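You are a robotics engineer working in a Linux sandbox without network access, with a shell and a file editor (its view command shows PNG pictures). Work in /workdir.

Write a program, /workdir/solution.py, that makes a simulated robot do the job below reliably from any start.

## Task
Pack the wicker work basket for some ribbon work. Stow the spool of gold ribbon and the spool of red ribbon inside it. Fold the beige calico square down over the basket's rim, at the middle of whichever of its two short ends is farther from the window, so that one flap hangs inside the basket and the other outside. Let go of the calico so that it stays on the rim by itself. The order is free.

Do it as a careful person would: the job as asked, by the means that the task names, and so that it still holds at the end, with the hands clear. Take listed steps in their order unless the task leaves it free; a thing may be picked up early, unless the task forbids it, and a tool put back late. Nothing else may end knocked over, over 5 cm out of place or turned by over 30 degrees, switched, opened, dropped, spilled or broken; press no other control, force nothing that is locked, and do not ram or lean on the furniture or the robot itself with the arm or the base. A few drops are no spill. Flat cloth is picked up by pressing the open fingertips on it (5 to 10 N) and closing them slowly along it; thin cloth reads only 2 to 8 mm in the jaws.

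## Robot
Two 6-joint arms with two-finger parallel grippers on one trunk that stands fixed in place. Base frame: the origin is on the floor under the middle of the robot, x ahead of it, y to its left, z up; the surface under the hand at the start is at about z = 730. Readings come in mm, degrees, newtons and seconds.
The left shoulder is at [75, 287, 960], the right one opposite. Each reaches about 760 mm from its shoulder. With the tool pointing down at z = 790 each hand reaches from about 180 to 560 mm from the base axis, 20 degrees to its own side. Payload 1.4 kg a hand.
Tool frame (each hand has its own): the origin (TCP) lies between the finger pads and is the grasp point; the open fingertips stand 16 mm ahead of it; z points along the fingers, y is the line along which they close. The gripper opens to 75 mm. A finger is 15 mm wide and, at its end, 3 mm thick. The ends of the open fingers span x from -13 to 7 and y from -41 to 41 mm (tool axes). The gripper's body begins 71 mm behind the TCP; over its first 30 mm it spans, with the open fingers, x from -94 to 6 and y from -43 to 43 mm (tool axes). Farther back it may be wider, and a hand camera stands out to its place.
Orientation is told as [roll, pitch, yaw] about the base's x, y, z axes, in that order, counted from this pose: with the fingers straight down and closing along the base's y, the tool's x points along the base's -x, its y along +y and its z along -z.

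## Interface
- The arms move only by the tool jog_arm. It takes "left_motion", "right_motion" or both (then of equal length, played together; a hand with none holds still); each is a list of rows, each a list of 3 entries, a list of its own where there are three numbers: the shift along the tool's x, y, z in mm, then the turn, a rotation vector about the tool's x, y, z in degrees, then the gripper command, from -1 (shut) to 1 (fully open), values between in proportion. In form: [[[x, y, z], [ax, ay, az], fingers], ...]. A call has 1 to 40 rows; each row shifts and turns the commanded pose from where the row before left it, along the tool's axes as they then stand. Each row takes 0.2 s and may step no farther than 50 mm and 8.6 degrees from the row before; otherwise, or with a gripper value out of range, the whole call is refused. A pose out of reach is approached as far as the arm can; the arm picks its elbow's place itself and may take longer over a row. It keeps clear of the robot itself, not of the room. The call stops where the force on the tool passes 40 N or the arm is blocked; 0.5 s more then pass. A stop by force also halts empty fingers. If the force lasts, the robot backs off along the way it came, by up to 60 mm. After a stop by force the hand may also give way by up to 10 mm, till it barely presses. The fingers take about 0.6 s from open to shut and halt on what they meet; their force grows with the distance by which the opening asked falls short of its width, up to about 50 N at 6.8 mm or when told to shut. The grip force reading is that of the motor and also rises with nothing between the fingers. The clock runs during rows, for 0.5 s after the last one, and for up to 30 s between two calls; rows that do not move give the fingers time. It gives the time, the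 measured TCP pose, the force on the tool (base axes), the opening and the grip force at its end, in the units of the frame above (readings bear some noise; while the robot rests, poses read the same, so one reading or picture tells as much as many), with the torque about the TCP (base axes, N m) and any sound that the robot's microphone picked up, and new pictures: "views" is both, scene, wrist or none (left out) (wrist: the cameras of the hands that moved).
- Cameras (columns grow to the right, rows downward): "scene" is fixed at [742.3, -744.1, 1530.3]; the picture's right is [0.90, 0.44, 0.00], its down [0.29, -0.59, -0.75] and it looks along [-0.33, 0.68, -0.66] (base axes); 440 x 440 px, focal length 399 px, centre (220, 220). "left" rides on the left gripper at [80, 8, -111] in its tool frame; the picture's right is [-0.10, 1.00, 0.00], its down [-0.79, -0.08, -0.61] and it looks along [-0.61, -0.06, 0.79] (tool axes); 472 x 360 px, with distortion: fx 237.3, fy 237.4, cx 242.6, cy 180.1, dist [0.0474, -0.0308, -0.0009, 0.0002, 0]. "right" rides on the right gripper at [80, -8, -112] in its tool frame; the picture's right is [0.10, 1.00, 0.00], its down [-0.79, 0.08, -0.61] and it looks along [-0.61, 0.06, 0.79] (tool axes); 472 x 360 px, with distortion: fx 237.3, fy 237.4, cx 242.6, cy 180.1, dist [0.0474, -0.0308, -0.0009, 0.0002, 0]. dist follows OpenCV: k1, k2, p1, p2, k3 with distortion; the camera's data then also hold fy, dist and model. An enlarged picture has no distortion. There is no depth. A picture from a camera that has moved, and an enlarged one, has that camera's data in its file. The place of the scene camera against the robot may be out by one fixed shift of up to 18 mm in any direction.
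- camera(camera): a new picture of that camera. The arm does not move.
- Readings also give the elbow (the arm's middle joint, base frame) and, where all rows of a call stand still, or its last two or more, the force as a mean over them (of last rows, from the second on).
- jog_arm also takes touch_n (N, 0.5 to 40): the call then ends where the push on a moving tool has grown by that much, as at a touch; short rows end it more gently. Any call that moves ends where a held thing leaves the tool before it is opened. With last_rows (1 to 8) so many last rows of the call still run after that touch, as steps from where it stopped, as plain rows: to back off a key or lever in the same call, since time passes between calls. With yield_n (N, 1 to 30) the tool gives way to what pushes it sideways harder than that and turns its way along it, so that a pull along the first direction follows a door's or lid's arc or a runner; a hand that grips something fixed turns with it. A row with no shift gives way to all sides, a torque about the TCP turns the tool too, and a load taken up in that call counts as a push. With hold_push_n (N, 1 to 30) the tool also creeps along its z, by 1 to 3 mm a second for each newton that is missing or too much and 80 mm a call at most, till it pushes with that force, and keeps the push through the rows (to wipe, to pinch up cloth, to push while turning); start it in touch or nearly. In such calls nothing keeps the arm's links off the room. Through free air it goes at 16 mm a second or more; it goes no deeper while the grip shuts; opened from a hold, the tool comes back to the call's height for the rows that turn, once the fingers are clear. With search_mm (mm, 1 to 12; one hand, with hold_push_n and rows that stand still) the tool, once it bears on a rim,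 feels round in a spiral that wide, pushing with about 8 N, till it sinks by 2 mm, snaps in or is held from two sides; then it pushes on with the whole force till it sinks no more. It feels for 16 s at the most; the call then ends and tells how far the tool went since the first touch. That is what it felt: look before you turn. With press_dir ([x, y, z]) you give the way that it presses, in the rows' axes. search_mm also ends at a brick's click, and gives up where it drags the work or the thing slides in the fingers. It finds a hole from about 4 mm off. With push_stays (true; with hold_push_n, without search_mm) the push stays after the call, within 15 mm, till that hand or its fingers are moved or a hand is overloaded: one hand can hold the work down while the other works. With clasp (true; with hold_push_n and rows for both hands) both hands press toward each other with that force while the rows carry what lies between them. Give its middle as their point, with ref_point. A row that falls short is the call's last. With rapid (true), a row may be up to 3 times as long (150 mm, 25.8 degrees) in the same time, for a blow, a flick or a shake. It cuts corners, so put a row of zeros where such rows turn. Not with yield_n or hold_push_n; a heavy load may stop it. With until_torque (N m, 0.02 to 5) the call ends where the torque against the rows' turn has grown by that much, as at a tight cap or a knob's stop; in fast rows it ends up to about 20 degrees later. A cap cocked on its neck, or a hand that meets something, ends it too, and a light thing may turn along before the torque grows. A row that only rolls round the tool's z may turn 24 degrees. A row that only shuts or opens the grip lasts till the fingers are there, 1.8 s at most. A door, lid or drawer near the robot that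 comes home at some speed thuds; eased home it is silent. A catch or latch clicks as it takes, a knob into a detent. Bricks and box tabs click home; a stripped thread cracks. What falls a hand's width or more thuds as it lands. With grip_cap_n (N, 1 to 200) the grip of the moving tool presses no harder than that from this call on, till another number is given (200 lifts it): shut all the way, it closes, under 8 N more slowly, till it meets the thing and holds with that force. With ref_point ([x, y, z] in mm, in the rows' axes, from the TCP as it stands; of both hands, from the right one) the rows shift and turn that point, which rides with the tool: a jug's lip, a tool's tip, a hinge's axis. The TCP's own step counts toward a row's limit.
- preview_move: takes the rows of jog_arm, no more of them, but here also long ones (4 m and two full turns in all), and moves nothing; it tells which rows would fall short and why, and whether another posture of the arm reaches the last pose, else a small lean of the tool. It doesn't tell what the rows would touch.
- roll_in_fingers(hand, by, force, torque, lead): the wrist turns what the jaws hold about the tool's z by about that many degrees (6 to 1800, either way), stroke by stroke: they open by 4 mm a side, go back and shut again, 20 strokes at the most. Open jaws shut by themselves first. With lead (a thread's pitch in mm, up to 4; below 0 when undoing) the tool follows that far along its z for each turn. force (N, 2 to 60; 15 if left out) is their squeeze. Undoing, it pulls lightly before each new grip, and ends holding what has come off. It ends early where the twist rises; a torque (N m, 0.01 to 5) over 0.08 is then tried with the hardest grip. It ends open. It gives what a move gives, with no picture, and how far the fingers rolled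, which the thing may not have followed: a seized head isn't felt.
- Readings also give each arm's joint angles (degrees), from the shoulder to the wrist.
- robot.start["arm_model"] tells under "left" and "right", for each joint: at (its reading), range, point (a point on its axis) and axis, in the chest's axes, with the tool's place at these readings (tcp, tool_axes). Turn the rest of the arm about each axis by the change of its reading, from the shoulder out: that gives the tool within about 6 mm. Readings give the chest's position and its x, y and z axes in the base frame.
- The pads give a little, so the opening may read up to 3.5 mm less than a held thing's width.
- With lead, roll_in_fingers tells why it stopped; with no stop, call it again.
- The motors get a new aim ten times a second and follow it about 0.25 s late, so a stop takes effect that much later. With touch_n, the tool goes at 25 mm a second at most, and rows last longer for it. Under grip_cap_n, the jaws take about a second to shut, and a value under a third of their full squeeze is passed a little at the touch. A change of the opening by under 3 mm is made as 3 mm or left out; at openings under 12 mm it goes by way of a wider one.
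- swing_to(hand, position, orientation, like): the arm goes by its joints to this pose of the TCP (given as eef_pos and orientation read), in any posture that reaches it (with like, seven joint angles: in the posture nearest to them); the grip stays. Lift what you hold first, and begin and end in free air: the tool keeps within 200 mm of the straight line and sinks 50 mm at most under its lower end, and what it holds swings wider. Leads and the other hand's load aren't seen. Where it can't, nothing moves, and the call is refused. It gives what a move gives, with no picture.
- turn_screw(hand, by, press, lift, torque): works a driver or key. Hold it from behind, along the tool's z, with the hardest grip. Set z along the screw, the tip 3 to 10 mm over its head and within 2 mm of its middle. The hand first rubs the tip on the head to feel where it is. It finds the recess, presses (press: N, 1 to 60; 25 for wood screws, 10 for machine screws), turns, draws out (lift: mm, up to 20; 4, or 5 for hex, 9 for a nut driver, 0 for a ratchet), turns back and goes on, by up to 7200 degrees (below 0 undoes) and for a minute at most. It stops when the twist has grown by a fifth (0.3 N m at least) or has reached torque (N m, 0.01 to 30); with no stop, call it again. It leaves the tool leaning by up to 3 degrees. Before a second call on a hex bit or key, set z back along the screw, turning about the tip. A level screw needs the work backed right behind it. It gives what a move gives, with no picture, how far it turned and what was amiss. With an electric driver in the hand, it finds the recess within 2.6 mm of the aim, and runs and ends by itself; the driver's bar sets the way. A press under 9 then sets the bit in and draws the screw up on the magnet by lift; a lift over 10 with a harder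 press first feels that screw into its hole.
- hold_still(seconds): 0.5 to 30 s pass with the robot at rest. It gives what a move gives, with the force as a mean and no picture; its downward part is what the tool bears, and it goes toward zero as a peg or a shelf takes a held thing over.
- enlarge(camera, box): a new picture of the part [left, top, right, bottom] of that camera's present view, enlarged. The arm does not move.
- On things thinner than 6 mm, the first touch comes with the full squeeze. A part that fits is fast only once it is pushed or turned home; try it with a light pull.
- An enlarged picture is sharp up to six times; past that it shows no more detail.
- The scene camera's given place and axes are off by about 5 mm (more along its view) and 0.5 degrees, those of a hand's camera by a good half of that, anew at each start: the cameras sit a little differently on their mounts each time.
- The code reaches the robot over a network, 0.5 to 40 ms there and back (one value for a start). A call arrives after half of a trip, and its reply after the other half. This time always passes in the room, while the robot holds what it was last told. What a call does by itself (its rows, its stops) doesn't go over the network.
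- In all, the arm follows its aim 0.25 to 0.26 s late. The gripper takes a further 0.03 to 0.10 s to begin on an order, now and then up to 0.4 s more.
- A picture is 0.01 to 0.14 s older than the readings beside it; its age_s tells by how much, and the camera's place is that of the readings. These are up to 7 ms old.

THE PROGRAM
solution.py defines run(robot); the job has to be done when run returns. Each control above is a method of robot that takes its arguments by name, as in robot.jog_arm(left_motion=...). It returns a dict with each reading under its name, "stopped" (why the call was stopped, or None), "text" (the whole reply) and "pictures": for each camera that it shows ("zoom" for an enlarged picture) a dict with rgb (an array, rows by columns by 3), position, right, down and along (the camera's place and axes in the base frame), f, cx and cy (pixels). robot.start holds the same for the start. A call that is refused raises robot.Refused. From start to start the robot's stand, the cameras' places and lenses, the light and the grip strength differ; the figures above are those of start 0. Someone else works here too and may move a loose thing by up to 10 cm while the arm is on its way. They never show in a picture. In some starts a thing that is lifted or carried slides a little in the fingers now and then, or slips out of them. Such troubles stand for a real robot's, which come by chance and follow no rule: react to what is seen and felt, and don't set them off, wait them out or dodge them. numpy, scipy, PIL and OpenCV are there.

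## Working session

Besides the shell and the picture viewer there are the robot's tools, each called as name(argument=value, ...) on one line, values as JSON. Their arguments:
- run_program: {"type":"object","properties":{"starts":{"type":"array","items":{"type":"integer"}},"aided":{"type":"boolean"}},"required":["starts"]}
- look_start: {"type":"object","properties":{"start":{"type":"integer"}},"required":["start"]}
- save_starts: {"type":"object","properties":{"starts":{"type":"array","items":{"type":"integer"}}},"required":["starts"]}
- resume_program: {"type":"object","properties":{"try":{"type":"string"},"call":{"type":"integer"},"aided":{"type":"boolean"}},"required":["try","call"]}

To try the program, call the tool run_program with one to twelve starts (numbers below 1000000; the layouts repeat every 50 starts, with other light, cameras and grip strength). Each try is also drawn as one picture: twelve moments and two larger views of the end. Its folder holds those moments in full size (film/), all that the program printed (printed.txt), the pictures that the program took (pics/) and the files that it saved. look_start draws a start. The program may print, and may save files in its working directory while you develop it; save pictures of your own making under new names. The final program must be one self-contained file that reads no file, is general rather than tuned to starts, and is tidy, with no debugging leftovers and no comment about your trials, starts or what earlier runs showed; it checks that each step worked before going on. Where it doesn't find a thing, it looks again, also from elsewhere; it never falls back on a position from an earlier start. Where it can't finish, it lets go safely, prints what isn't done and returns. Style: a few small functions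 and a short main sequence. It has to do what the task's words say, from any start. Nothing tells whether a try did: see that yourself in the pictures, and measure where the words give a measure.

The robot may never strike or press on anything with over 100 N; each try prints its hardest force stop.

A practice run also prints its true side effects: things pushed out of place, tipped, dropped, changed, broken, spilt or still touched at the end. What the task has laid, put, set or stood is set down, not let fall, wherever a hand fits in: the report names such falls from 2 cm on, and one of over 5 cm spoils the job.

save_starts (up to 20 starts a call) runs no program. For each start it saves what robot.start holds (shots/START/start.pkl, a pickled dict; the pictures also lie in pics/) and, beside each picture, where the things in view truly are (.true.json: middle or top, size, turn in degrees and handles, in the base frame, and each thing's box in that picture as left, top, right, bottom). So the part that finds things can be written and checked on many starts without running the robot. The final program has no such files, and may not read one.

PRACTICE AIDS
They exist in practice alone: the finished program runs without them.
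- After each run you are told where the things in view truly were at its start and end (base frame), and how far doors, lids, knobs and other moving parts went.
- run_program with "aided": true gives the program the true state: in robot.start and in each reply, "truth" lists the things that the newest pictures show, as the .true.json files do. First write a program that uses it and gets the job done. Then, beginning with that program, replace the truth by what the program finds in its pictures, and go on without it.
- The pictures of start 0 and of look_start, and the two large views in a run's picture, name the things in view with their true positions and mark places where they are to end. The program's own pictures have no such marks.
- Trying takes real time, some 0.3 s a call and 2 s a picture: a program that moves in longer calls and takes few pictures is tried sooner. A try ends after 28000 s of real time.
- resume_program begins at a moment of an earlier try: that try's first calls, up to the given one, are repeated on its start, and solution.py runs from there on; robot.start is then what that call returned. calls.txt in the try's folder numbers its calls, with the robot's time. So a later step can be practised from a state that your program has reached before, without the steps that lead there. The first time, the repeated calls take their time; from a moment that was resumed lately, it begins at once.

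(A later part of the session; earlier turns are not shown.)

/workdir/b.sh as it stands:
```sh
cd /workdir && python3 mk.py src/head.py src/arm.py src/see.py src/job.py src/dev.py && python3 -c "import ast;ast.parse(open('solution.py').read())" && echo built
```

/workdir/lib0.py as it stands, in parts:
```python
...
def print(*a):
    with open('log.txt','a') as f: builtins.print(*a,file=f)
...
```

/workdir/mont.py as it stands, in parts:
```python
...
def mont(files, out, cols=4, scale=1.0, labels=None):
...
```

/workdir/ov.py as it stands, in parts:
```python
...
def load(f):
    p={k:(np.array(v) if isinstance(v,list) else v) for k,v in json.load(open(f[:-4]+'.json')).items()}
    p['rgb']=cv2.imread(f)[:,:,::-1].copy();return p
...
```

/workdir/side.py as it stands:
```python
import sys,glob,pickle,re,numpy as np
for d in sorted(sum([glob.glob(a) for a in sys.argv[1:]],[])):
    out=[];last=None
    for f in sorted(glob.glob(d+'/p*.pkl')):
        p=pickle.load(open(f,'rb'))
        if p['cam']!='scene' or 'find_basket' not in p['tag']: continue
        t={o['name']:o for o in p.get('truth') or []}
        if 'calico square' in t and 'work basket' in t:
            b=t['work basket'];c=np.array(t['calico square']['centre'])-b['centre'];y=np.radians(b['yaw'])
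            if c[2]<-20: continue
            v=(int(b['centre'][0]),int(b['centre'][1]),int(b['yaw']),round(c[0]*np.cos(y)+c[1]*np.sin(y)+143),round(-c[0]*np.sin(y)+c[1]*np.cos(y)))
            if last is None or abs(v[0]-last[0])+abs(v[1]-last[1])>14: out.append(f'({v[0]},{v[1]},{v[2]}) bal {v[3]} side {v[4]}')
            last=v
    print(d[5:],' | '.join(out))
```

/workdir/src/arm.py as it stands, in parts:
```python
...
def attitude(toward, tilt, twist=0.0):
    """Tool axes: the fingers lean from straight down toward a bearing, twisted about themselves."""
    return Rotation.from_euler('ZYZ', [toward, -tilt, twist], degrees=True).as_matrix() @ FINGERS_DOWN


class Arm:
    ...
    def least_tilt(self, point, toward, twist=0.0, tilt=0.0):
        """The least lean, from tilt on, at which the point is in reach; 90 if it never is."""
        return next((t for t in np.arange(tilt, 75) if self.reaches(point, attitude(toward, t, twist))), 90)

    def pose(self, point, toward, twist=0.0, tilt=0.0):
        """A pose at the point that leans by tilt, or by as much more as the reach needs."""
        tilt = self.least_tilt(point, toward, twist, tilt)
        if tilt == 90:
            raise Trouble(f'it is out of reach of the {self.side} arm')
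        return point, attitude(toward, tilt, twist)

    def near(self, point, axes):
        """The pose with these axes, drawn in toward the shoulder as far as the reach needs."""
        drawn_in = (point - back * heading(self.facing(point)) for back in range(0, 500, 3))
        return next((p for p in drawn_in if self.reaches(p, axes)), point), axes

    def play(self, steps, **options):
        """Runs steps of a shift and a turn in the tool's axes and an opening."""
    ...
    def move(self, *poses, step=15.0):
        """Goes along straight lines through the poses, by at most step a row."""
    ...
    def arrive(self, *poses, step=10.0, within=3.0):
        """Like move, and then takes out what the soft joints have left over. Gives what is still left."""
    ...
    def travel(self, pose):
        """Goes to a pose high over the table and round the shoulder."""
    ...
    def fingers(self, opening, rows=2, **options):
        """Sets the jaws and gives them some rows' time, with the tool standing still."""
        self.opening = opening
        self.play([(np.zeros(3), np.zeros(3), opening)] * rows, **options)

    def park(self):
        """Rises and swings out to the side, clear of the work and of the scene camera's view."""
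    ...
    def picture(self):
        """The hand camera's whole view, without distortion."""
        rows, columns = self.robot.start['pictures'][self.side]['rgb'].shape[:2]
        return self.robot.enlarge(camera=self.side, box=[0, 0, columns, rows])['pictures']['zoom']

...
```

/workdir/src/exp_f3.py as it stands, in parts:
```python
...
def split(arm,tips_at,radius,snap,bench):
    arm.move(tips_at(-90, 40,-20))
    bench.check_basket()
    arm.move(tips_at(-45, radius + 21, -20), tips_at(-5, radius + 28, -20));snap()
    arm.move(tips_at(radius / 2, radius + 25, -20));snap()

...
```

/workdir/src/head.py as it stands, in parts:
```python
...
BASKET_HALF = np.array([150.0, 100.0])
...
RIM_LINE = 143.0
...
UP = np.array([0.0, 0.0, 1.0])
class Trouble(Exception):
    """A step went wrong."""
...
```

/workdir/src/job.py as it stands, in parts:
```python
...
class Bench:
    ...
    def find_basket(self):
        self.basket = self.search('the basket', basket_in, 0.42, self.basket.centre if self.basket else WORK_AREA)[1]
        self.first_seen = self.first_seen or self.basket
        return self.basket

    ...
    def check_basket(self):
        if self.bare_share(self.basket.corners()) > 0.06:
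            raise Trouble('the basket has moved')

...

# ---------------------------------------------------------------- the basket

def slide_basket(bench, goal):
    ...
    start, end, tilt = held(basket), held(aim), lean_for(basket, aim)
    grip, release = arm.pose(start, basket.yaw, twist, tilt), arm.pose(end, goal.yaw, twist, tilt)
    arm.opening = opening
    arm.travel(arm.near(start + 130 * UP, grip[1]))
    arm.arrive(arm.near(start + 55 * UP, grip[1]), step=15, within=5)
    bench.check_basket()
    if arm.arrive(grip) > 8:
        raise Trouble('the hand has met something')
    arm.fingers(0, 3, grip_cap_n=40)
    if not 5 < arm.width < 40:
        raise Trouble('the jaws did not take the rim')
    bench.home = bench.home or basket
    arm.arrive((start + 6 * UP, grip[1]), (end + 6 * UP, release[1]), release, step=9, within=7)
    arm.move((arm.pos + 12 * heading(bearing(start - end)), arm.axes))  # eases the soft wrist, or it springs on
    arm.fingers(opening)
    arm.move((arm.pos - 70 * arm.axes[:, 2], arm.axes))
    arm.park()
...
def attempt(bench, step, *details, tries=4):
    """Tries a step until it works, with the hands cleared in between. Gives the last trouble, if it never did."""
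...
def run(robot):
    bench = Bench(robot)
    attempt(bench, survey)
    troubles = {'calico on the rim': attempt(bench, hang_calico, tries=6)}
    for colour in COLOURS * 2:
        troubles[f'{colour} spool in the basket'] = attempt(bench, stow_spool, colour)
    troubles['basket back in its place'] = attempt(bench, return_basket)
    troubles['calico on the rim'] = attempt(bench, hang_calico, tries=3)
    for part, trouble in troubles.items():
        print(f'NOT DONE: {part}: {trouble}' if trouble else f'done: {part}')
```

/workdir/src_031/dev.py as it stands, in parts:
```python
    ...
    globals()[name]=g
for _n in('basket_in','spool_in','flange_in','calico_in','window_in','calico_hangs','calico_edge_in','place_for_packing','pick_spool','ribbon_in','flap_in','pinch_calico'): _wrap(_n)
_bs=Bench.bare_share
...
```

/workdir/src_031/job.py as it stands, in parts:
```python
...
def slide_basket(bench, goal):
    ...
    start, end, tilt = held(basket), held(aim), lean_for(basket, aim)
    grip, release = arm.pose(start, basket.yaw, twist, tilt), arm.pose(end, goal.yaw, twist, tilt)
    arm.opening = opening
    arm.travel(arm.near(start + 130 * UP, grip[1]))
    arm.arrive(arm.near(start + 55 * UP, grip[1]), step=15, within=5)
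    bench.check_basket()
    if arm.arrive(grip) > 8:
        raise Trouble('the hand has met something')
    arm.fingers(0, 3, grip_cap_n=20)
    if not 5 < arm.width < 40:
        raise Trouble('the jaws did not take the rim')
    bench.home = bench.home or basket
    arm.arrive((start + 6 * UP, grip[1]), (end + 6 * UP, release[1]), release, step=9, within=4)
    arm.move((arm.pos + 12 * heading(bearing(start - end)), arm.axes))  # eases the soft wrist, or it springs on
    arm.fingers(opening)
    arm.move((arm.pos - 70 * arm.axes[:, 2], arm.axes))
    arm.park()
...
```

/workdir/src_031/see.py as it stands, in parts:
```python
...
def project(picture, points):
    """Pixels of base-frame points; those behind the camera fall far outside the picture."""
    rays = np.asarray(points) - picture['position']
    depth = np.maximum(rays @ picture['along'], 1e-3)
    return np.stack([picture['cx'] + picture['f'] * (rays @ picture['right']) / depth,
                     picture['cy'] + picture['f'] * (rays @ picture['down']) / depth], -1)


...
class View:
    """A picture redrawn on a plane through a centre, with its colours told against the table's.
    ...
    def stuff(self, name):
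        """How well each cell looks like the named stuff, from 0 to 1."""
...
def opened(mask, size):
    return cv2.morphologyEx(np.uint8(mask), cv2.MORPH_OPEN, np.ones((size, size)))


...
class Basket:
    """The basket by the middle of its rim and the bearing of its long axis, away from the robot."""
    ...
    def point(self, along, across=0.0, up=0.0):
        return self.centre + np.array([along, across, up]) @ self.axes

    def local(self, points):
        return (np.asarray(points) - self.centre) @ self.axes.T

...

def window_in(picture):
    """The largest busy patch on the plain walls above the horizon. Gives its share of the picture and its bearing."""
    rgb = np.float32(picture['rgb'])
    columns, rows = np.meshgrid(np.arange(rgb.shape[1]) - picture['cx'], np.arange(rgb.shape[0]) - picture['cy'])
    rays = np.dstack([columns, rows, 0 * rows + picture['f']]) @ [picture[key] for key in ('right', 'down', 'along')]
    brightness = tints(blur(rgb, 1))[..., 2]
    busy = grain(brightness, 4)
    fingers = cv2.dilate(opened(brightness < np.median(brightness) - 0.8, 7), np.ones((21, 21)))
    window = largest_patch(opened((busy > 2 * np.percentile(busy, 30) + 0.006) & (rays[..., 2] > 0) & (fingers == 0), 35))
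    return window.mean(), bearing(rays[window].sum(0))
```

View /workdir/view/a.png

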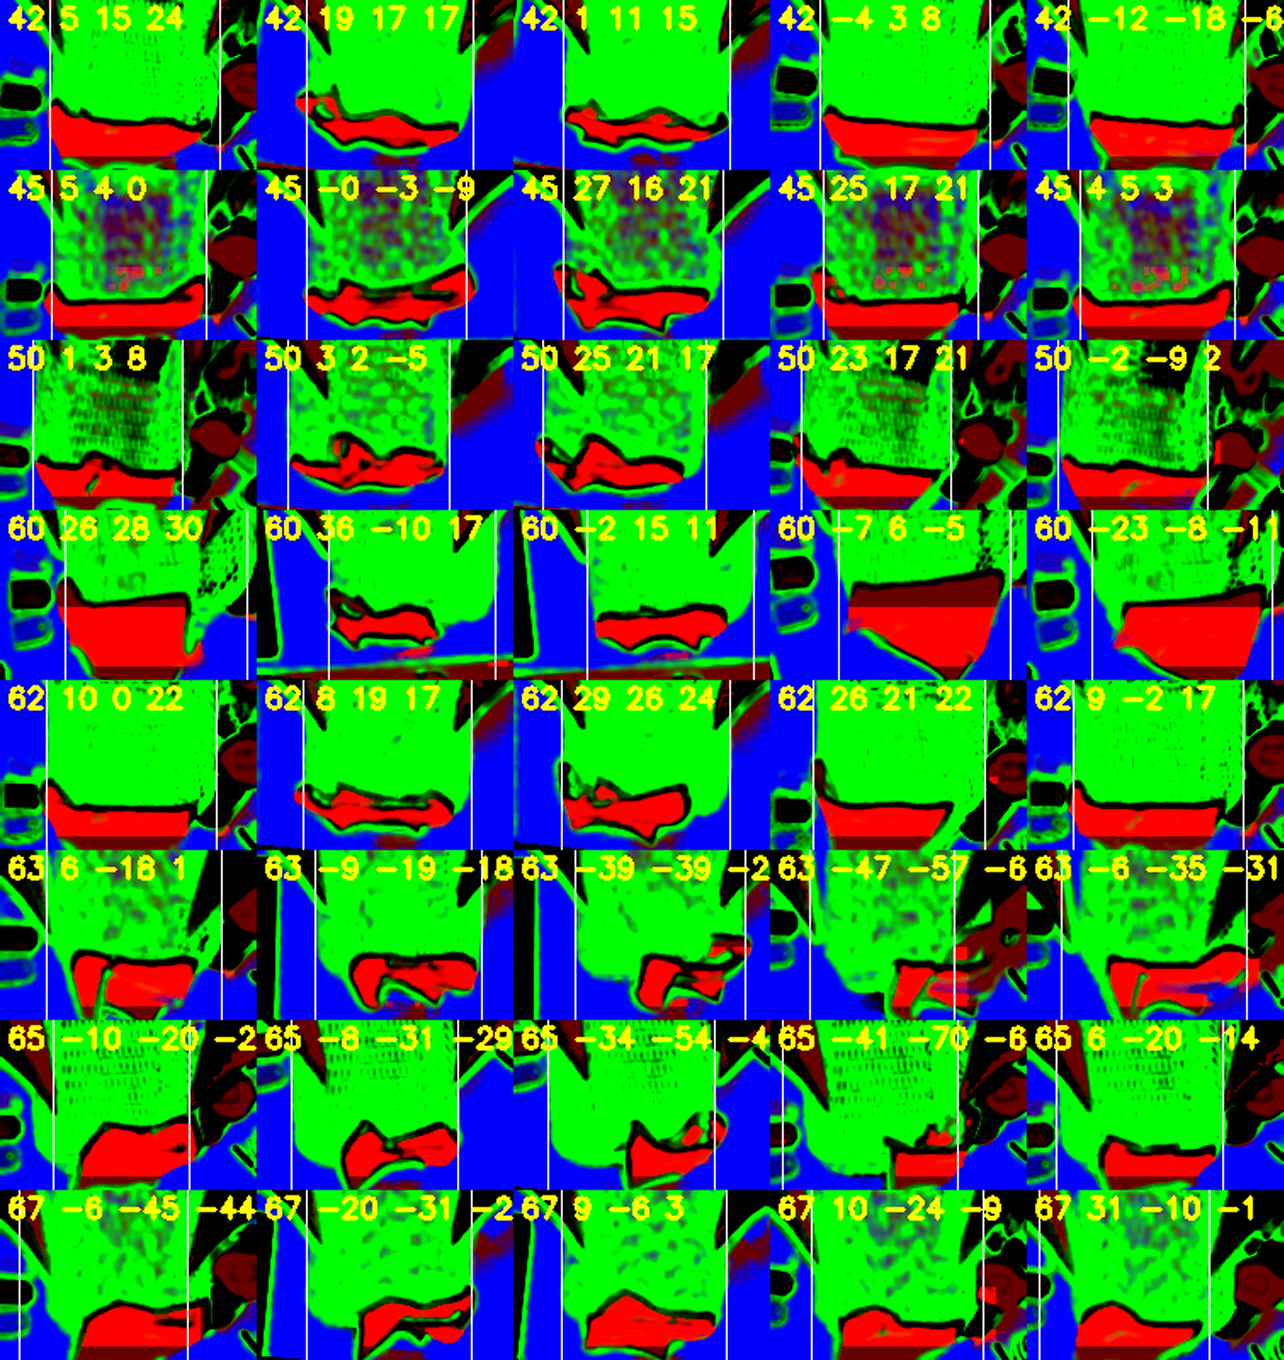

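```bash
cd /workdir; cp -r src src_043; python3 - <<'EOF'
s=open('src/see.py').read()
s=s.replace('''def window_in(picture):''','''def calico_offset_in(picture, basket):
    """How far the calico on the near rim lies to the left of the middle between the basket's sides."""
    view = View(picture, basket.point(-100), 150, axes=basket.axes[:2])
    along, across, _ = basket.local(view.points).transpose(2, 0, 1)
    wicker, wood = view.stuff('wicker'), view.stuff('wood')
    rise = np.convolve((wicker - wood)[:, np.abs(along[0] + 85) < 30].mean(1), np.repeat([1, -1], 8), 'same')
    sides = [across[np.argmax(-side * rise * (np.abs(across[:, 0] - side * BASKET_HALF[1]) < 40)), 0] for side in (-1, 1)]
    on_rim = (np.abs(along + RIM_LINE) < 35) & (across > sides[0] - 15) & (across < sides[1] + 15)
    cloth = opened(view.stuff('cloth') * (1 - wood) * (view.tint[..., 2] > -1) * on_rim > 0.5, 3) > 0
    return across[cloth].mean() - np.mean(sides) if cloth.sum() > 150 else None


def window_in(picture):''')
open('src/see.py','w').write(s)
s=open('src/job.py').read()
s=s.replace('''# ---------------------------------------------------------------- the basket
''','''def stroke_calico(arm, rim, basket, tilt, length):
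    """Presses the fingertips on the calico on top of the rim and slides it along, so far to the left.

    The jaws are turned a little from the rim's line, so that one tip or the other is sure to bear on it.
    """
    axes, rows = attitude(basket.yaw, tilt, 20), int(abs(length) / 4) + 1
    start = rim - length / 2 * basket.axes[1] - axes @ [-3, 0, 16]
    arm.opening = 56
    arm.arrive(arm.near(start + 55 * UP, axes), step=15, within=5)
    arm.arrive(arm.pose(start + 12 * UP, basket.yaw, 20, tilt))
    press = dict(hold_push_n=5, press_dir=list(map(float, -UP @ arm.axes)))
    arm.fingers(arm.opening, 6, **press)
    arm.play([(length / rows * basket.axes[1] @ arm.axes, np.zeros(3), arm.opening)] * rows, **press)
    arm.move(arm.near(arm.pos + 60 * UP, arm.axes))


def centre_calico(bench):
    """Brings the calico back to the middle of the end, from which it creeps while the basket is slid."""
    arm = bench.left
    for tolerance in (14, 18, 22, 26):
        basket = bench.find_basket()
        rim = basket.point(-RIM_LINE - 3) + bench.left_error
        tilt = arm.least_tilt(rim + 30 * UP, basket.yaw, 20)
        axes, arm.opening = attitude(basket.yaw, tilt), 0  # shut, the fingers leave the basket's sides in view
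        arm.travel(arm.near(rim + 15 * basket.axes[0] - 130 * axes[:, 2], axes))
        offset = calico_offset_in(arm.picture(), basket)
        if offset is None:
            raise Trouble('no calico shows on the rim')
        if abs(offset) < tolerance:
            return arm.park()
        bench.check_basket()
        bench.home = bench.home or basket
        stroke_calico(arm, rim, basket, tilt, -offset - 15 * np.sign(offset))  # the soft joints take up the excess
        arm.park()
    raise Trouble('the calico does not come to the middle')


# ---------------------------------------------------------------- the basket
''')
s=s.replace('''    troubles['basket back in its place'] = attempt(bench, return_basket)
    troubles['calico on the rim'] = attempt(bench, hang_calico, tries=3)
''','''    attempt(bench, return_basket)
    troubles['calico on the rim'] = attempt(bench, hang_calico, tries=3) or attempt(bench, centre_calico, tries=2)
    troubles['basket back in its place'] = attempt(bench, return_basket)
''')
s=s.replace('arm.fingers(0, 3, grip_cap_n=40)','arm.fingers(0, 3, grip_cap_n=20)')
open('src/job.py','w').write(s)
s=open('src/dev.py').read()
s=s.replace("'flap_in',","'flap_in','calico_offset_in',")
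open('src/dev.py','w').write(s)
EOF
bash b.sh
```

```text
built
```

run_program(starts=[60,63,65,67,68,69,70,71], aided=true)

```text
start 60: the program ran to its end; ended at 285 s after 192 calls; force stops 0; side effects: hook blue was pushed out of place; picture: runs/044_start60/film.png
truly, at the start (base frame, mm): ribbon spool middle [606.0, -143.0, 765.0], turned 32.0 degrees; work basket middle [705.0, 110.0, 775.0], turned 0.0 degrees; ribbon spool middle [640.0, -35.0, 765.0], turned -90.0 degrees; calico square middle [410.0, 151.0, 731.0], its own corners [[304.0, 251.0, 731.0], [306.0, 57.0, 732.0], [503.0, 58.0, 733.0], [501.0, 251.0, 732.0]], 100% lying open; woven pouch middle [393.0, -397.0, 747.0]; dotted lining middle [365.0, -528.0, 733.0], its own corners [[267.0, -462.0, 733.0], [368.0, -640.0, 734.0], [453.0, -571.0, 736.0], [373.0, -439.0, 746.0]], 100% lying open; gold strap end middle [370.0, -288.0, 732.0]; gold strap middle [484.0, -302.0, 760.0]; woven pouch middle [465.0, -276.0, 748.0]; flowered ribbon end middle [551.0, -468.0, 734.0]; leather tag middle [605.0, 294.0, 731.0], turned -82.0 degrees; flowered ribbon middle [614.0, -483.0, 734.0]
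truly, at the end (base frame, mm): ribbon spool middle [763.0, 44.0, 773.0], turned 38.0 degrees; work basket middle [698.0, 91.0, 775.0], turned -2.0 degrees; ribbon spool middle [630.0, 88.0, 773.0], turned -16.0 degrees; calico square middle [554.0, 109.0, 783.0], its own corners [[559.0, 208.0, 745.0], [493.0, 89.0, 732.0], [550.0, 115.0, 801.0], [609.0, 145.0, 738.0]], 27% lying open; dotted lining middle [365.0, -528.0, 733.0], its own corners [[267.0, -462.0, 733.0], [368.0, -640.0, 734.0], [453.0, -571.0, 736.0], [373.0, -439.0, 746.0]], 100% lying open; pressing board middle [425.0, 540.0, 741.0], turned -90.0 degrees; woven pouch middle [393.0, -397.0, 747.0]; gold strap end middle [370.0, -288.0, 732.0]; gold strap middle [484.0, -302.0, 760.0]
truly, parts that move: eyelet press ram slides from 0 (shut) to 22 (open) mm: -0 at the start, -0 to -0 on the way, -0 at the end
done: calico on the rim
done: gold spool in the basket
done: red spool in the basket
done: basket back in its place

start 63: the program ran to its end; ended at 268 s after 184 calls; force stops 0; side effects: none; picture: runs/044_start63/film.png
truly, at the start (base frame, mm): ribbon spool middle [556.0, -143.0, 765.0], turned 32.0 degrees; work basket middle [655.0, 110.0, 775.0], turned 0.0 degrees; ribbon spool middle [590.0, -35.0, 765.0], turned -90.0 degrees; calico square middle [360.0, 151.0, 731.0], its own corners [[254.0, 251.0, 731.0], [256.0, 57.0, 732.0], [453.0, 58.0, 733.0], [451.0, 251.0, 732.0]], 100% lying open; woven pouch middle [343.0, -397.0, 747.0]; dotted lining middle [315.0, -528.0, 733.0], its own corners [[217.0, -462.0, 733.0], [318.0, -640.0, 734.0], [403.0, -571.0, 736.0], [323.0, -439.0, 746.0]], 100% lying open; gold strap end middle [320.0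, -288.0, 732.0]; gold strap middle [434.0, -302.0, 760.0]; woven pouch middle [415.0, -276.0, 748.0]; flowered ribbon end middle [501.0, -468.0, 734.0]; flowered ribbon middle [564.0, -483.0, 734.0]; leather tag middle [555.0, 294.0, 731.0], turned -82.0 degrees; leather tag middle [607.0, 290.0, 731.0], turned -91.0 degrees; gold ribbon middle [477.0, -158.0, 731.0]
truly, at the end (base frame, mm): ribbon spool middle [718.0, 81.0, 775.0], turned 73.0 degrees; work basket middle [640.0, 113.0, 775.0], turned 4.0 degrees; ribbon spool middle [594.0, 138.0, 773.0], turned -45.0 degrees; calico square middle [492.0, 118.0, 783.0], its own corners [[444.0, 165.0, 730.0], [466.0, 45.0, 731.0], [511.0, 77.0, 764.0], [501.0, 179.0, 803.0]], 23% lying open; dotted lining middle [315.0, -528.0, 733.0], its own corners [[217.0, -462.0, 733.0], [318.0, -640.0, 734.0], [403.0, -571.0, 736.0], [323.0, -439.0, 746.0]], 100% lying open; pressing board middle [375.0, 540.0, 741.0], turned -90.0 degrees; woven pouch middle [343.0, -397.0, 747.0]; gold strap end middle [320.0, -288.0, 732.0]; sponge middle [-110.0, 740.0, 816.0]; flowered ribbon end middle [501.0, -468.0, 734.0]; gold strap middle [434.0, -302.0, 760.0]; woven pouch middle [415.0, -276.0, 747.0]; iron heat dial middle [400.0, 890.0, 817.0], turned to 0.0 degrees (shut 0.0, open 270.0)
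truly, parts that move: iron heat dial turns from 0 (shut) to 270 (open) degrees: 0 at the start, 0 to 0 on the way, 0 at the end; eyelet press lever turns from 0 (shut) to 40 (open) degrees: -0 at the start, -0 to -0 on the way, -0 at the end
done: calico on the rim
done: gold spool in the basket
done: red spool in the basket
done: basket back in its place

start 65: the program ran to its end; ended at 240 s after 176 calls; force stops 0; side effects: none; picture: runs/044_start65/film.png
truly, at the start (base frame, mm): ribbon spool middle [506.0, -93.0, 765.0], turned 32.0 degrees; work basket middle [605.0, 160.0, 775.0], turned 0.0 degrees; ribbon spool middle [540.0, 15.0, 765.0], turned -90.0 degrees; calico square middle [310.0, 201.0, 731.0], its own corners [[204.0, 301.0, 731.0], [206.0, 107.0, 732.0], [403.0, 108.0, 733.0], [401.0, 301.0, 732.0]], 100% lying open; woven pouch middle [293.0, -347.0, 747.0]; dotted lining middle [265.0, -478.0, 733.0], its own corners [[167.0, -412.0, 733.0], [268.0, -590.0, 734.0], [353.0, -521.0, 736.0], [273.0, -389.0, 746.0]], 100% lying open; flowered ribbon end middle [451.0, -418.0, 734.0]; gold strap middle [384.0, -252.0, 760.0]; gold strap end middle [270.0, -238.0, 732.0]; woven pouch middle [365.0, -226.0, 748.0]; flowered ribbon middle [514.0, -433.0, 734.0]; leather tag middle [505.0, 344.0, 731.0], turned -82.0 degrees; crochet hook middle [460.0, -66.0, 732.0], turned -90.0 degrees; leather tag middle [557.0, 340.0, 731.0], turned -91.0 degrees; gold ribbon middle [427.0, -108.0, 731.0]; sparkly teal yarn hank middle [594.0, -276.0, 734.0]
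truly, at the end (base frame, mm): ribbon spool middle [662.0, 126.0, 774.0], turned 69.0 degrees; work basket middle [608.0, 158.0, 775.0], turned -3.0 degrees; ribbon spool middle [557.0, 146.0, 773.0], turned -57.0 degrees; calico square middle [478.0, 166.0, 779.0], its own corners [[478.0, 279.0, 759.0], [457.0, 94.0, 731.0], [523.0, 85.0, 751.0], [551.0, 230.0, 739.0]], 37% lying open; dotted lining middle [265.0, -478.0, 733.0], its own corners [[167.0, -412.0, 733.0], [268.0, -590.0, 734.0], [353.0, -521.0, 736.0], [273.0, -389.0, 746.0]], 100% lying open; pressing board middle [325.0, 590.0, 741.0], turned -90.0 degrees; woven pouch middle [293.0, -347.0, 747.0]; flowered ribbon end middle [451.0, -417.0, 734.0]; gold strap end middle [270.0, -238.0, 732.0]; binder clip arm middle [534.0, -584.0, 741.0], turned to -0.0 degrees (shut 0.0, open 34.0); gold strap middle [384.0, -252.0, 760.0]; flowered ribbon middle [514.0, -433.0, 734.0]; unfinished pouch middle [507.0, -740.0, 742.0]
truly, parts that move: binder clip arm turns from 0 (shut) to 34 (open) degrees: -0 at the start, -0 to -0 on the way, -0 at the end; eyelet press lever turns from 0 (shut) to 40 (open) degrees: -0 at the start, -0 to -0 on the way, -0 at the end
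done: calico on the rim
done: gold spool in the basket
done: red spool in the basket
done: basket back in its place

start 67: the program ran to its end; ended at 247 s after 175 calls; force stops 0; side effects: none; picture: runs/044_start67/film.png
truly, at the start (base frame, mm): ribbon spool middle [556.0, -93.0, 765.0], turned 32.0 degrees; work basket middle [655.0, 160.0, 775.0], turned 0.0 degrees; ribbon spool middle [590.0, 15.0, 765.0], turned -90.0 degrees; calico square middle [360.0, 201.0, 731.0], its own corners [[254.0, 301.0, 731.0], [256.0, 107.0, 732.0], [453.0, 108.0, 733.0], [451.0, 301.0, 732.0]], 100% lying open; dotted lining middle [315.0, -478.0, 733.0], its own corners [[217.0, -412.0, 733.0], [318.0, -590.0, 734.0], [403.0, -521.0, 736.0], [323.0, -389.0, 746.0]], 100% lying open; woven pouch middle [343.0, -347.0, 747.0]; gold strap end middle [320.0, -238.0, 732.0]; gold strap middle [434.0, -252.0, 760.0]; flowered ribbon end middle [501.0, -417.0, 734.0]; woven pouch middle [415.0, -226.0, 748.0]; flowered ribbon middle [564.0, -433.0, 734.0]; leather tag middle [555.0, 344.0, 731.0], turned -82.0 degrees; crochet hook middle [510.0, -66.0, 732.0], turned -90.0 degrees; gold ribbon middle [477.0, -108.0, 731.0]
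truly, at the end (base frame, mm): ribbon spool middle [647.0, 126.0, 774.0], turned 37.0 degrees; work basket middle [656.0, 155.0, 775.0], turned 6.0 degrees; ribbon spool middle [706.0, 192.0, 773.0], turned -74.0 degrees; calico square middle [512.0, 171.0, 782.0], its own corners [[491.0, 200.0, 731.0], [487.0, 124.0, 732.0], [538.0, 91.0, 763.0], [527.0, 211.0, 740.0]], 23% lying open; dotted lining middle [315.0, -478.0, 733.0], its own corners [[217.0, -412.0, 733.0], [318.0, -590.0, 734.0], [403.0, -521.0, 736.0], [323.0, -389.0, 746.0]], 100% lying open; pressing board middle [375.0, 590.0, 741.0], turned -90.0 degrees; woven pouch middle [343.0, -347.0, 747.0]; sponge middle [-110.0, 790.0, 816.0]; flowered ribbon end middle [501.0, -417.0, 734.0]; gold strap end middle [320.0, -238.0, 732.0]
truly, parts that move: eyelet press ram slides from 0 (shut) to 22 (open) mm: -0 at the start, -0 to -0 on the way, -0 at the end
done: calico on the rim
done: gold spool in the basket
done: red spool in the basket
done: basket back in its place

start 68: the program ran to its end; ended at 269 s after 191 calls; force stops 0; side effects: none; picture: runs/044_start68/film.png
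truly, at the start (base frame, mm): ribbon spool middle [606.0, -193.0, 765.0], turned 32.0 degrees; work basket middle [705.0, 60.0, 775.0], turned 0.0 degrees; ribbon spool middle [640.0, -85.0, 765.0], turned -90.0 degrees; calico square middle [410.0, 101.0, 731.0], its own corners [[304.0, 201.0, 731.0], [306.0, 7.0, 732.0], [503.0, 8.0, 733.0], [501.0, 201.0, 732.0]], 100% lying open; woven pouch middle [393.0, -447.0, 747.0]; dotted lining middle [365.0, -578.0, 733.0], its own corners [[267.0, -512.0, 733.0], [368.0, -690.0, 734.0], [453.0, -621.0, 736.0], [373.0, -489.0, 746.0]], 100% lying open; gold strap end middle [370.0, -338.0, 732.0]; gold strap middle [484.0, -352.0, 760.0]; woven pouch middle [465.0, -326.0, 748.0]; flowered ribbon end middle [551.0, -518.0, 734.0]
truly, at the end (base frame, mm): ribbon spool middle [778.0, 31.0, 775.0], turned 55.0 degrees; work basket middle [703.0, 55.0, 775.0], turned -7.0 degrees; ribbon spool middle [641.0, 54.0, 773.0], turned -50.0 degrees; calico square middle [564.0, 97.0, 780.0], its own corners [[525.0, 170.0, 731.0], [527.0, 24.0, 733.0], [571.0, 8.0, 750.0], [589.0, 154.0, 803.0]], 25% lying open; dotted lining middle [365.0, -578.0, 733.0], its own corners [[267.0, -512.0, 733.0], [368.0, -690.0, 734.0], [453.0, -621.0, 736.0], [373.0, -489.0, 746.0]], 100% lying open; woven pouch middle [393.0, -447.0, 747.0]; pressing board middle [425.0, 490.0, 741.0], turned -90.0 degrees; gold strap end middle [370.0, -338.0, 732.0]; gold strap middle [484.0, -352.0, 760.0]; spray bottle middle [-50.0, 880.0, 935.0], turned -90.0 degrees; woven pouch middle [465.0, -326.0, 747.0]; iron heat dial middle [450.0, 840.0, 817.0], turned to 0.0 degrees (shut 0.0, open 270.0); flowered ribbon end middle [551.0, -518.0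, 734.0]
truly, parts that move: iron heat dial turns from 0 (shut) to 270 (open) degrees: 0 at the start, 0 to 0 on the way, 0 at the end
done: calico on the rim
done: gold spool in the basket
done: red spool in the basket
done: basket back in its place

start 69: the program ran to its end; ended at 270 s after 184 calls; force stops 0; side effects: none; picture: runs/044_start69/film.png
truly, at the start (base frame, mm): ribbon spool middle [556.0, -143.0, 765.0], turned 32.0 degrees; work basket middle [655.0, 110.0, 775.0], turned 0.0 degrees; ribbon spool middle [590.0, -35.0, 765.0], turned -90.0 degrees; calico square middle [360.0, 151.0, 731.0], its own corners [[254.0, 251.0, 731.0], [256.0, 57.0, 732.0], [453.0, 58.0, 733.0], [451.0, 251.0, 732.0]], 100% lying open; woven pouch middle [343.0, -397.0, 747.0]; dotted lining middle [315.0, -528.0, 733.0], its own corners [[217.0, -462.0, 733.0], [318.0, -640.0, 734.0], [403.0, -571.0, 736.0], [323.0, -439.0, 746.0]], 100% lying open; gold strap end middle [320.0, -288.0, 732.0]; gold strap middle [434.0, -302.0, 760.0]; woven pouch middle [415.0, -276.0, 748.0]; flowered ribbon end middle [501.0, -468.0, 734.0]; flowered ribbon middle [564.0, -483.0, 734.0]; leather tag middle [555.0, 294.0, 731.0], turned -82.0 degrees; leather tag middle [607.0, 290.0, 731.0], turned -91.0 degrees; gold ribbon middle [477.0, -158.0, 731.0]
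truly, at the end (base frame, mm): ribbon spool middle [751.0, 80.0, 775.0], turned 54.0 degrees; work basket middle [652.0, 116.0, 775.0], turned 5.0 degrees; ribbon spool middle [611.0, 88.0, 773.0], turned -57.0 degrees; calico square middle [509.0, 110.0, 780.0], its own corners [[497.0, 211.0, 731.0], [485.0, 20.0, 731.0], [525.0, 73.0, 755.0], [550.0, 184.0, 742.0]], 25% lying open; dotted lining middle [315.0, -528.0, 733.0], its own corners [[217.0, -462.0, 733.0], [318.0, -640.0, 734.0], [403.0, -571.0, 736.0], [323.0, -439.0, 746.0]], 100% lying open; pressing board middle [375.0, 540.0, 741.0], turned -90.0 degrees; woven pouch middle [343.0, -397.0, 747.0]; gold strap end middle [320.0, -288.0, 732.0]; flowered ribbon end middle [501.0, -468.0, 734.0]; gold strap middle [434.0, -302.0, 760.0]; sponge middle [-110.0, 740.0, 816.0]; woven pouch middle [415.0, -276.0, 747.0]
truly, parts that move: eyelet press lever turns from 0 (shut) to 40 (open) degrees: -0 at the start, -0 to -0 on the way, -0 at the end
done: calico on the rim
done: gold spool in the basket
done: red spool in the basket
done: basket back in its place

start 70: the program ran to its end; ended at 229 s after 164 calls; force stops 0; side effects: none; picture: runs/044_start70/film.png
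truly, at the start (base frame, mm): ribbon spool middle [556.0, -193.0, 765.0], turned 32.0 degrees; work basket middle [655.0, 60.0, 775.0], turned 0.0 degrees; ribbon spool middle [590.0, -85.0, 765.0], turned -90.0 degrees; calico square middle [360.0, 101.0, 731.0], its own corners [[254.0, 201.0, 731.0], [256.0, 7.0, 732.0], [453.0, 8.0, 733.0], [451.0, 201.0, 732.0]], 100% lying open; woven pouch middle [343.0, -447.0, 747.0]; dotted lining middle [315.0, -578.0, 733.0], its own corners [[217.0, -512.0, 733.0], [318.0, -690.0, 734.0], [403.0, -621.0, 736.0], [323.0, -489.0, 746.0]], 100% lying open; gold strap end middle [320.0, -338.0, 732.0]; gold strap middle [434.0, -352.0, 760.0]; woven pouch middle [415.0, -326.0, 748.0]; flowered ribbon end middle [501.0, -518.0, 734.0]; leather tag middle [555.0, 244.0, 731.0], turned -82.0 degrees; flowered ribbon middle [564.0, -533.0, 734.0]; leather tag middle [607.0, 240.0, 731.0], turned -91.0 degrees; gold ribbon middle [477.0, -208.0, 731.0]; pressing board middle [375.0, 490.0, 741.0], turned -90.0 degrees
truly, at the end (base frame, mm): ribbon spool middle [719.0, 55.0, 774.0], turned 57.0 degrees; work basket middle [648.0, 79.0, 775.0], turned 2.0 degrees; ribbon spool middle [595.0, 115.0, 773.0], turned -53.0 degrees; calico square middle [516.0, 76.0, 781.0], its own corners [[488.0, 165.0, 753.0], [495.0, 13.0, 730.0], [544.0, -1.0, 739.0], [566.0, 152.0, 741.0]], 35% lying open; dotted lining middle [315.0, -578.0, 733.0], its own corners [[217.0, -512.0, 733.0], [318.0, -690.0, 734.0], [403.0, -621.0, 736.0], [323.0, -489.0, 746.0]], 100% lying open; woven pouch middle [343.0, -447.0, 747.0]; pressing board middle [375.0, 490.0, 741.0], turned -90.0 degrees; gold strap end middle [320.0, -338.0, 732.0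]; gold strap middle [434.0, -352.0, 760.0]; iron heat dial middle [400.0, 840.0, 817.0], turned to 0.0 degrees (shut 0.0, open 270.0); woven pouch middle [415.0, -326.0, 747.0]; flowered ribbon end middle [501.0, -518.0, 734.0]; iron middle [385.0, 840.0, 814.0], turned 0.0 degrees; heatproof iron rest middle [385.0, 840.0, 734.0], turned -90.0 degrees
truly, parts that move: iron heat dial turns from 0 (shut) to 270 (open) degrees: 0 at the start, 0 to 0 on the way, 0 at the end; eyelet press lever turns from 0 (shut) to 40 (open) degrees: -0 at the start, -0 to -0 on the way, -0 at the end
done: calico on the rim
done: gold spool in the basket
done: red spool in the basket
done: basket back in its place

start 71: the program ran to its end; ended at 219 s after 165 calls; force stops 0; side effects: none; picture: runs/044_start71/film.png
truly, at the start (base frame, mm): ribbon spool middle [506.0, -93.0, 765.0], turned 32.0 degrees; work basket middle [605.0, 160.0, 775.0], turned 0.0 degrees; ribbon spool middle [540.0, 15.0, 765.0], turned -90.0 degrees; calico square middle [310.0, 201.0, 731.0], its own corners [[204.0, 301.0, 731.0], [206.0, 107.0, 732.0], [403.0, 108.0, 733.0], [401.0, 301.0, 732.0]], 100% lying open; woven pouch middle [293.0, -347.0, 747.0]; dotted lining middle [265.0, -478.0, 733.0], its own corners [[167.0, -412.0, 733.0], [268.0, -590.0, 734.0], [353.0, -521.0, 736.0], [273.0, -389.0, 746.0]], 100% lying open; gold strap middle [384.0, -252.0, 760.0]; flowered ribbon end middle [451.0, -418.0, 734.0]; gold strap end middle [270.0, -238.0, 732.0]; woven pouch middle [365.0, -226.0, 748.0]; leather tag middle [505.0, 344.0, 731.0], turned -82.0 degrees; flowered ribbon middle [514.0, -433.0, 734.0]; leather tag middle [557.0, 340.0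, 731.0], turned -91.0 degrees; leather tag middle [599.0, 336.0, 731.0], turned -100.0 degrees; tiny orange yarn hank middle [581.0, -276.0, 733.0]; crochet hook middle [460.0, -66.0, 732.0], turned -90.0 degrees
truly, at the end (base frame, mm): ribbon spool middle [652.0, 154.0, 774.0], turned 92.0 degrees; work basket middle [601.0, 181.0, 775.0], turned 8.0 degrees; ribbon spool middle [539.0, 186.0, 773.0], turned -68.0 degrees; calico square middle [459.0, 156.0, 783.0], its own corners [[428.0, 248.0, 731.0], [417.0, 86.0, 732.0], [476.0, 120.0, 763.0], [480.0, 232.0, 738.0]], 23% lying open; dotted lining middle [265.0, -478.0, 733.0], its own corners [[167.0, -412.0, 733.0], [268.0, -590.0, 734.0], [353.0, -521.0, 736.0], [273.0, -389.0, 746.0]], 100% lying open; pressing board middle [325.0, 590.0, 741.0], turned -90.0 degrees; woven pouch middle [293.0, -347.0, 747.0]; flowered ribbon end middle [451.0, -417.0, 734.0]; gold strap end middle [270.0, -238.0, 732.0]; gold strap middle [384.0, -252.0, 760.0]; binder clip arm middle [534.0, -584.0, 741.0], turned to -0.0 degrees (shut 0.0, open 34.0); flowered ribbon middle [514.0, -433.0, 734.0]; woven pouch middle [365.0, -226.0, 747.0]
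truly, parts that move: eyelet press lever turns from 0 (shut) to 40 (open) degrees: -0 at the start, -0 to -0 on the way, -0 at the end; eyelet press ram slides from 0 (shut) to 22 (open) mm: -0 at the start, -0 to -0 on the way, -0 at the end; binder clip arm turns from 0 (shut) to 34 (open) degrees: -0 at the start, -0 to -0 on the way, -0 at the end
done: calico on the rim
done: gold spool in the basket
done: red spool in the basket
done: basket back in its place
```

```bash
cd /workdir; python3 side.py 'runs/044_*'; grep 'calico_offset_in\|TROUBLE\|REFUSED' runs/044_*/log.txt | sed 's/.log.txt//;s/runs.044_//'; cat > off4.py <<'EOF'
import sys,glob,pickle,re,numpy as np
exec(open('src/head.py').read()+open('src/arm.py').read()+open('src/see.py').read())
from mont import mont
ims=[];L=[];E=[]
for d in sorted(sum([glob.glob(a) for a in sys.argv[1:]],[])):
    log=open(d+'/log.txt').read()
    for m in re.finditer(r'pic (\d+) left picture<centre_calico',log):
        k=int(m[1]);p=pickle.load(open(f'{d}/p{k:03d}.pkl','rb'))
        q=re.findall(r"= basket_in \[\] \[.*?\((\d+), (-?\d+), 'yaw', (\S+?)\)",log[:m.start()])[-1]
        b=Basket([float(q[0]),float(q[1])],float(q[2]))
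        t={o['name']:o for o in pickle.load(open(f'{d}/p{k-1:03d}.pkl','rb'))['truth']}
        tb=t['work basket'];c=np.array(t['calico square']['centre'])-tb['centre'];y=np.radians(tb['yaw']);side=-c[0]*np.sin(y)+c[1]*np.cos(y)
        o=calico_offset_in(p['pic'],b)
        view=View(p['pic'],b.point(-120),150,axes=(-b.axes[1],-b.axes[0]))
        rgb=cv2.remap(p['pic']['rgb'],np.float32(project(p['pic'],view.points)),None,cv2.INTER_LINEAR)[:,:,::-1]
        ims.append(np.uint8(255*np.clip(rgb[15:115]/np.percentile(rgb,99),0,1)));L.append(d.split('start')[1]+f' true {side:.0f} m {o if o is None else round(o)}');E.append((o or 0)-side)
print(np.round(E),np.mean(E),np.std(E))
mont(ims,'view/a.png',5,1.7,L)
EOF
python3 off4.py 'runs/044_*'
```

```text
044_start60 (705,110,0) bal -2 side 19 | (479,113,-3) bal 1 side 22 | (473,146,-1) bal 1 side 20 | (698,91,-2) bal -2 side 13
044_start63 (655,110,0) bal 0 side 4 | (462,156,0) bal 0 side -10 | (456,129,0) bal 0 side -11 | (640,112,4) bal -2 side -13
044_start65 (605,160,0) bal 12 side -4 | (510,184,-3) bal 10 side -7 | (608,158,-3) bal 14 side -12
044_start67 (655,160,0) bal 5 side -8 | (475,188,3) bal 2 side -11 | (656,155,6) bal 2 side -6
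044_start68 (704,59,0) bal 5 side 7 | (476,76,-5) bal -5 side 11 | (703,55,-7) bal 0 side 9
044_start69 (655,110,0) bal 5 side 9 | (447,164,3) bal 0 side -4 | (447,107,3) bal 0 side -4 | (652,116,5) bal 2 side -10
044_start70 (655,60,0) bal 14 side 3 | (465,88,3) bal 9 side 8 | (648,79,2) bal 11 side 2
044_start71 (605,160,0) bal 5 side 11 | (489,207,4) bal 1 side 0 | (494,226,0) bal 1 side -2 | (601,181,8) bal -1 side -5
start60:TROUBLE stopped in row 7 (right hand): the held thing left the tool; the commanded pose is now the measured one
start60:      = calico_offset_in [] 5.769
start63:      = calico_offset_in [] -38.821
start63:      = calico_offset_in [] -14.706
start65:      = calico_offset_in [] -15.734
start65:      = calico_offset_in [] 4.942
start67:      = calico_offset_in [] -37.949
start67:      = calico_offset_in [] -5.703
start68:TROUBLE the spool has moved
start68:      = calico_offset_in [] -19.189
start68:      = calico_offset_in [] -6.535
start69:      = calico_offset_in [] -17.826
start69:      = calico_offset_in [] -12.944
start70:      = calico_offset_in [] -11.112
start71:      = calico_offset_in [] -9.548
[ -7. -24. -30.  -3.   4. -31. -37. -28. -30. -10. -19. -10.  -5.] -17.765437610163477 12.645108595709567
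```

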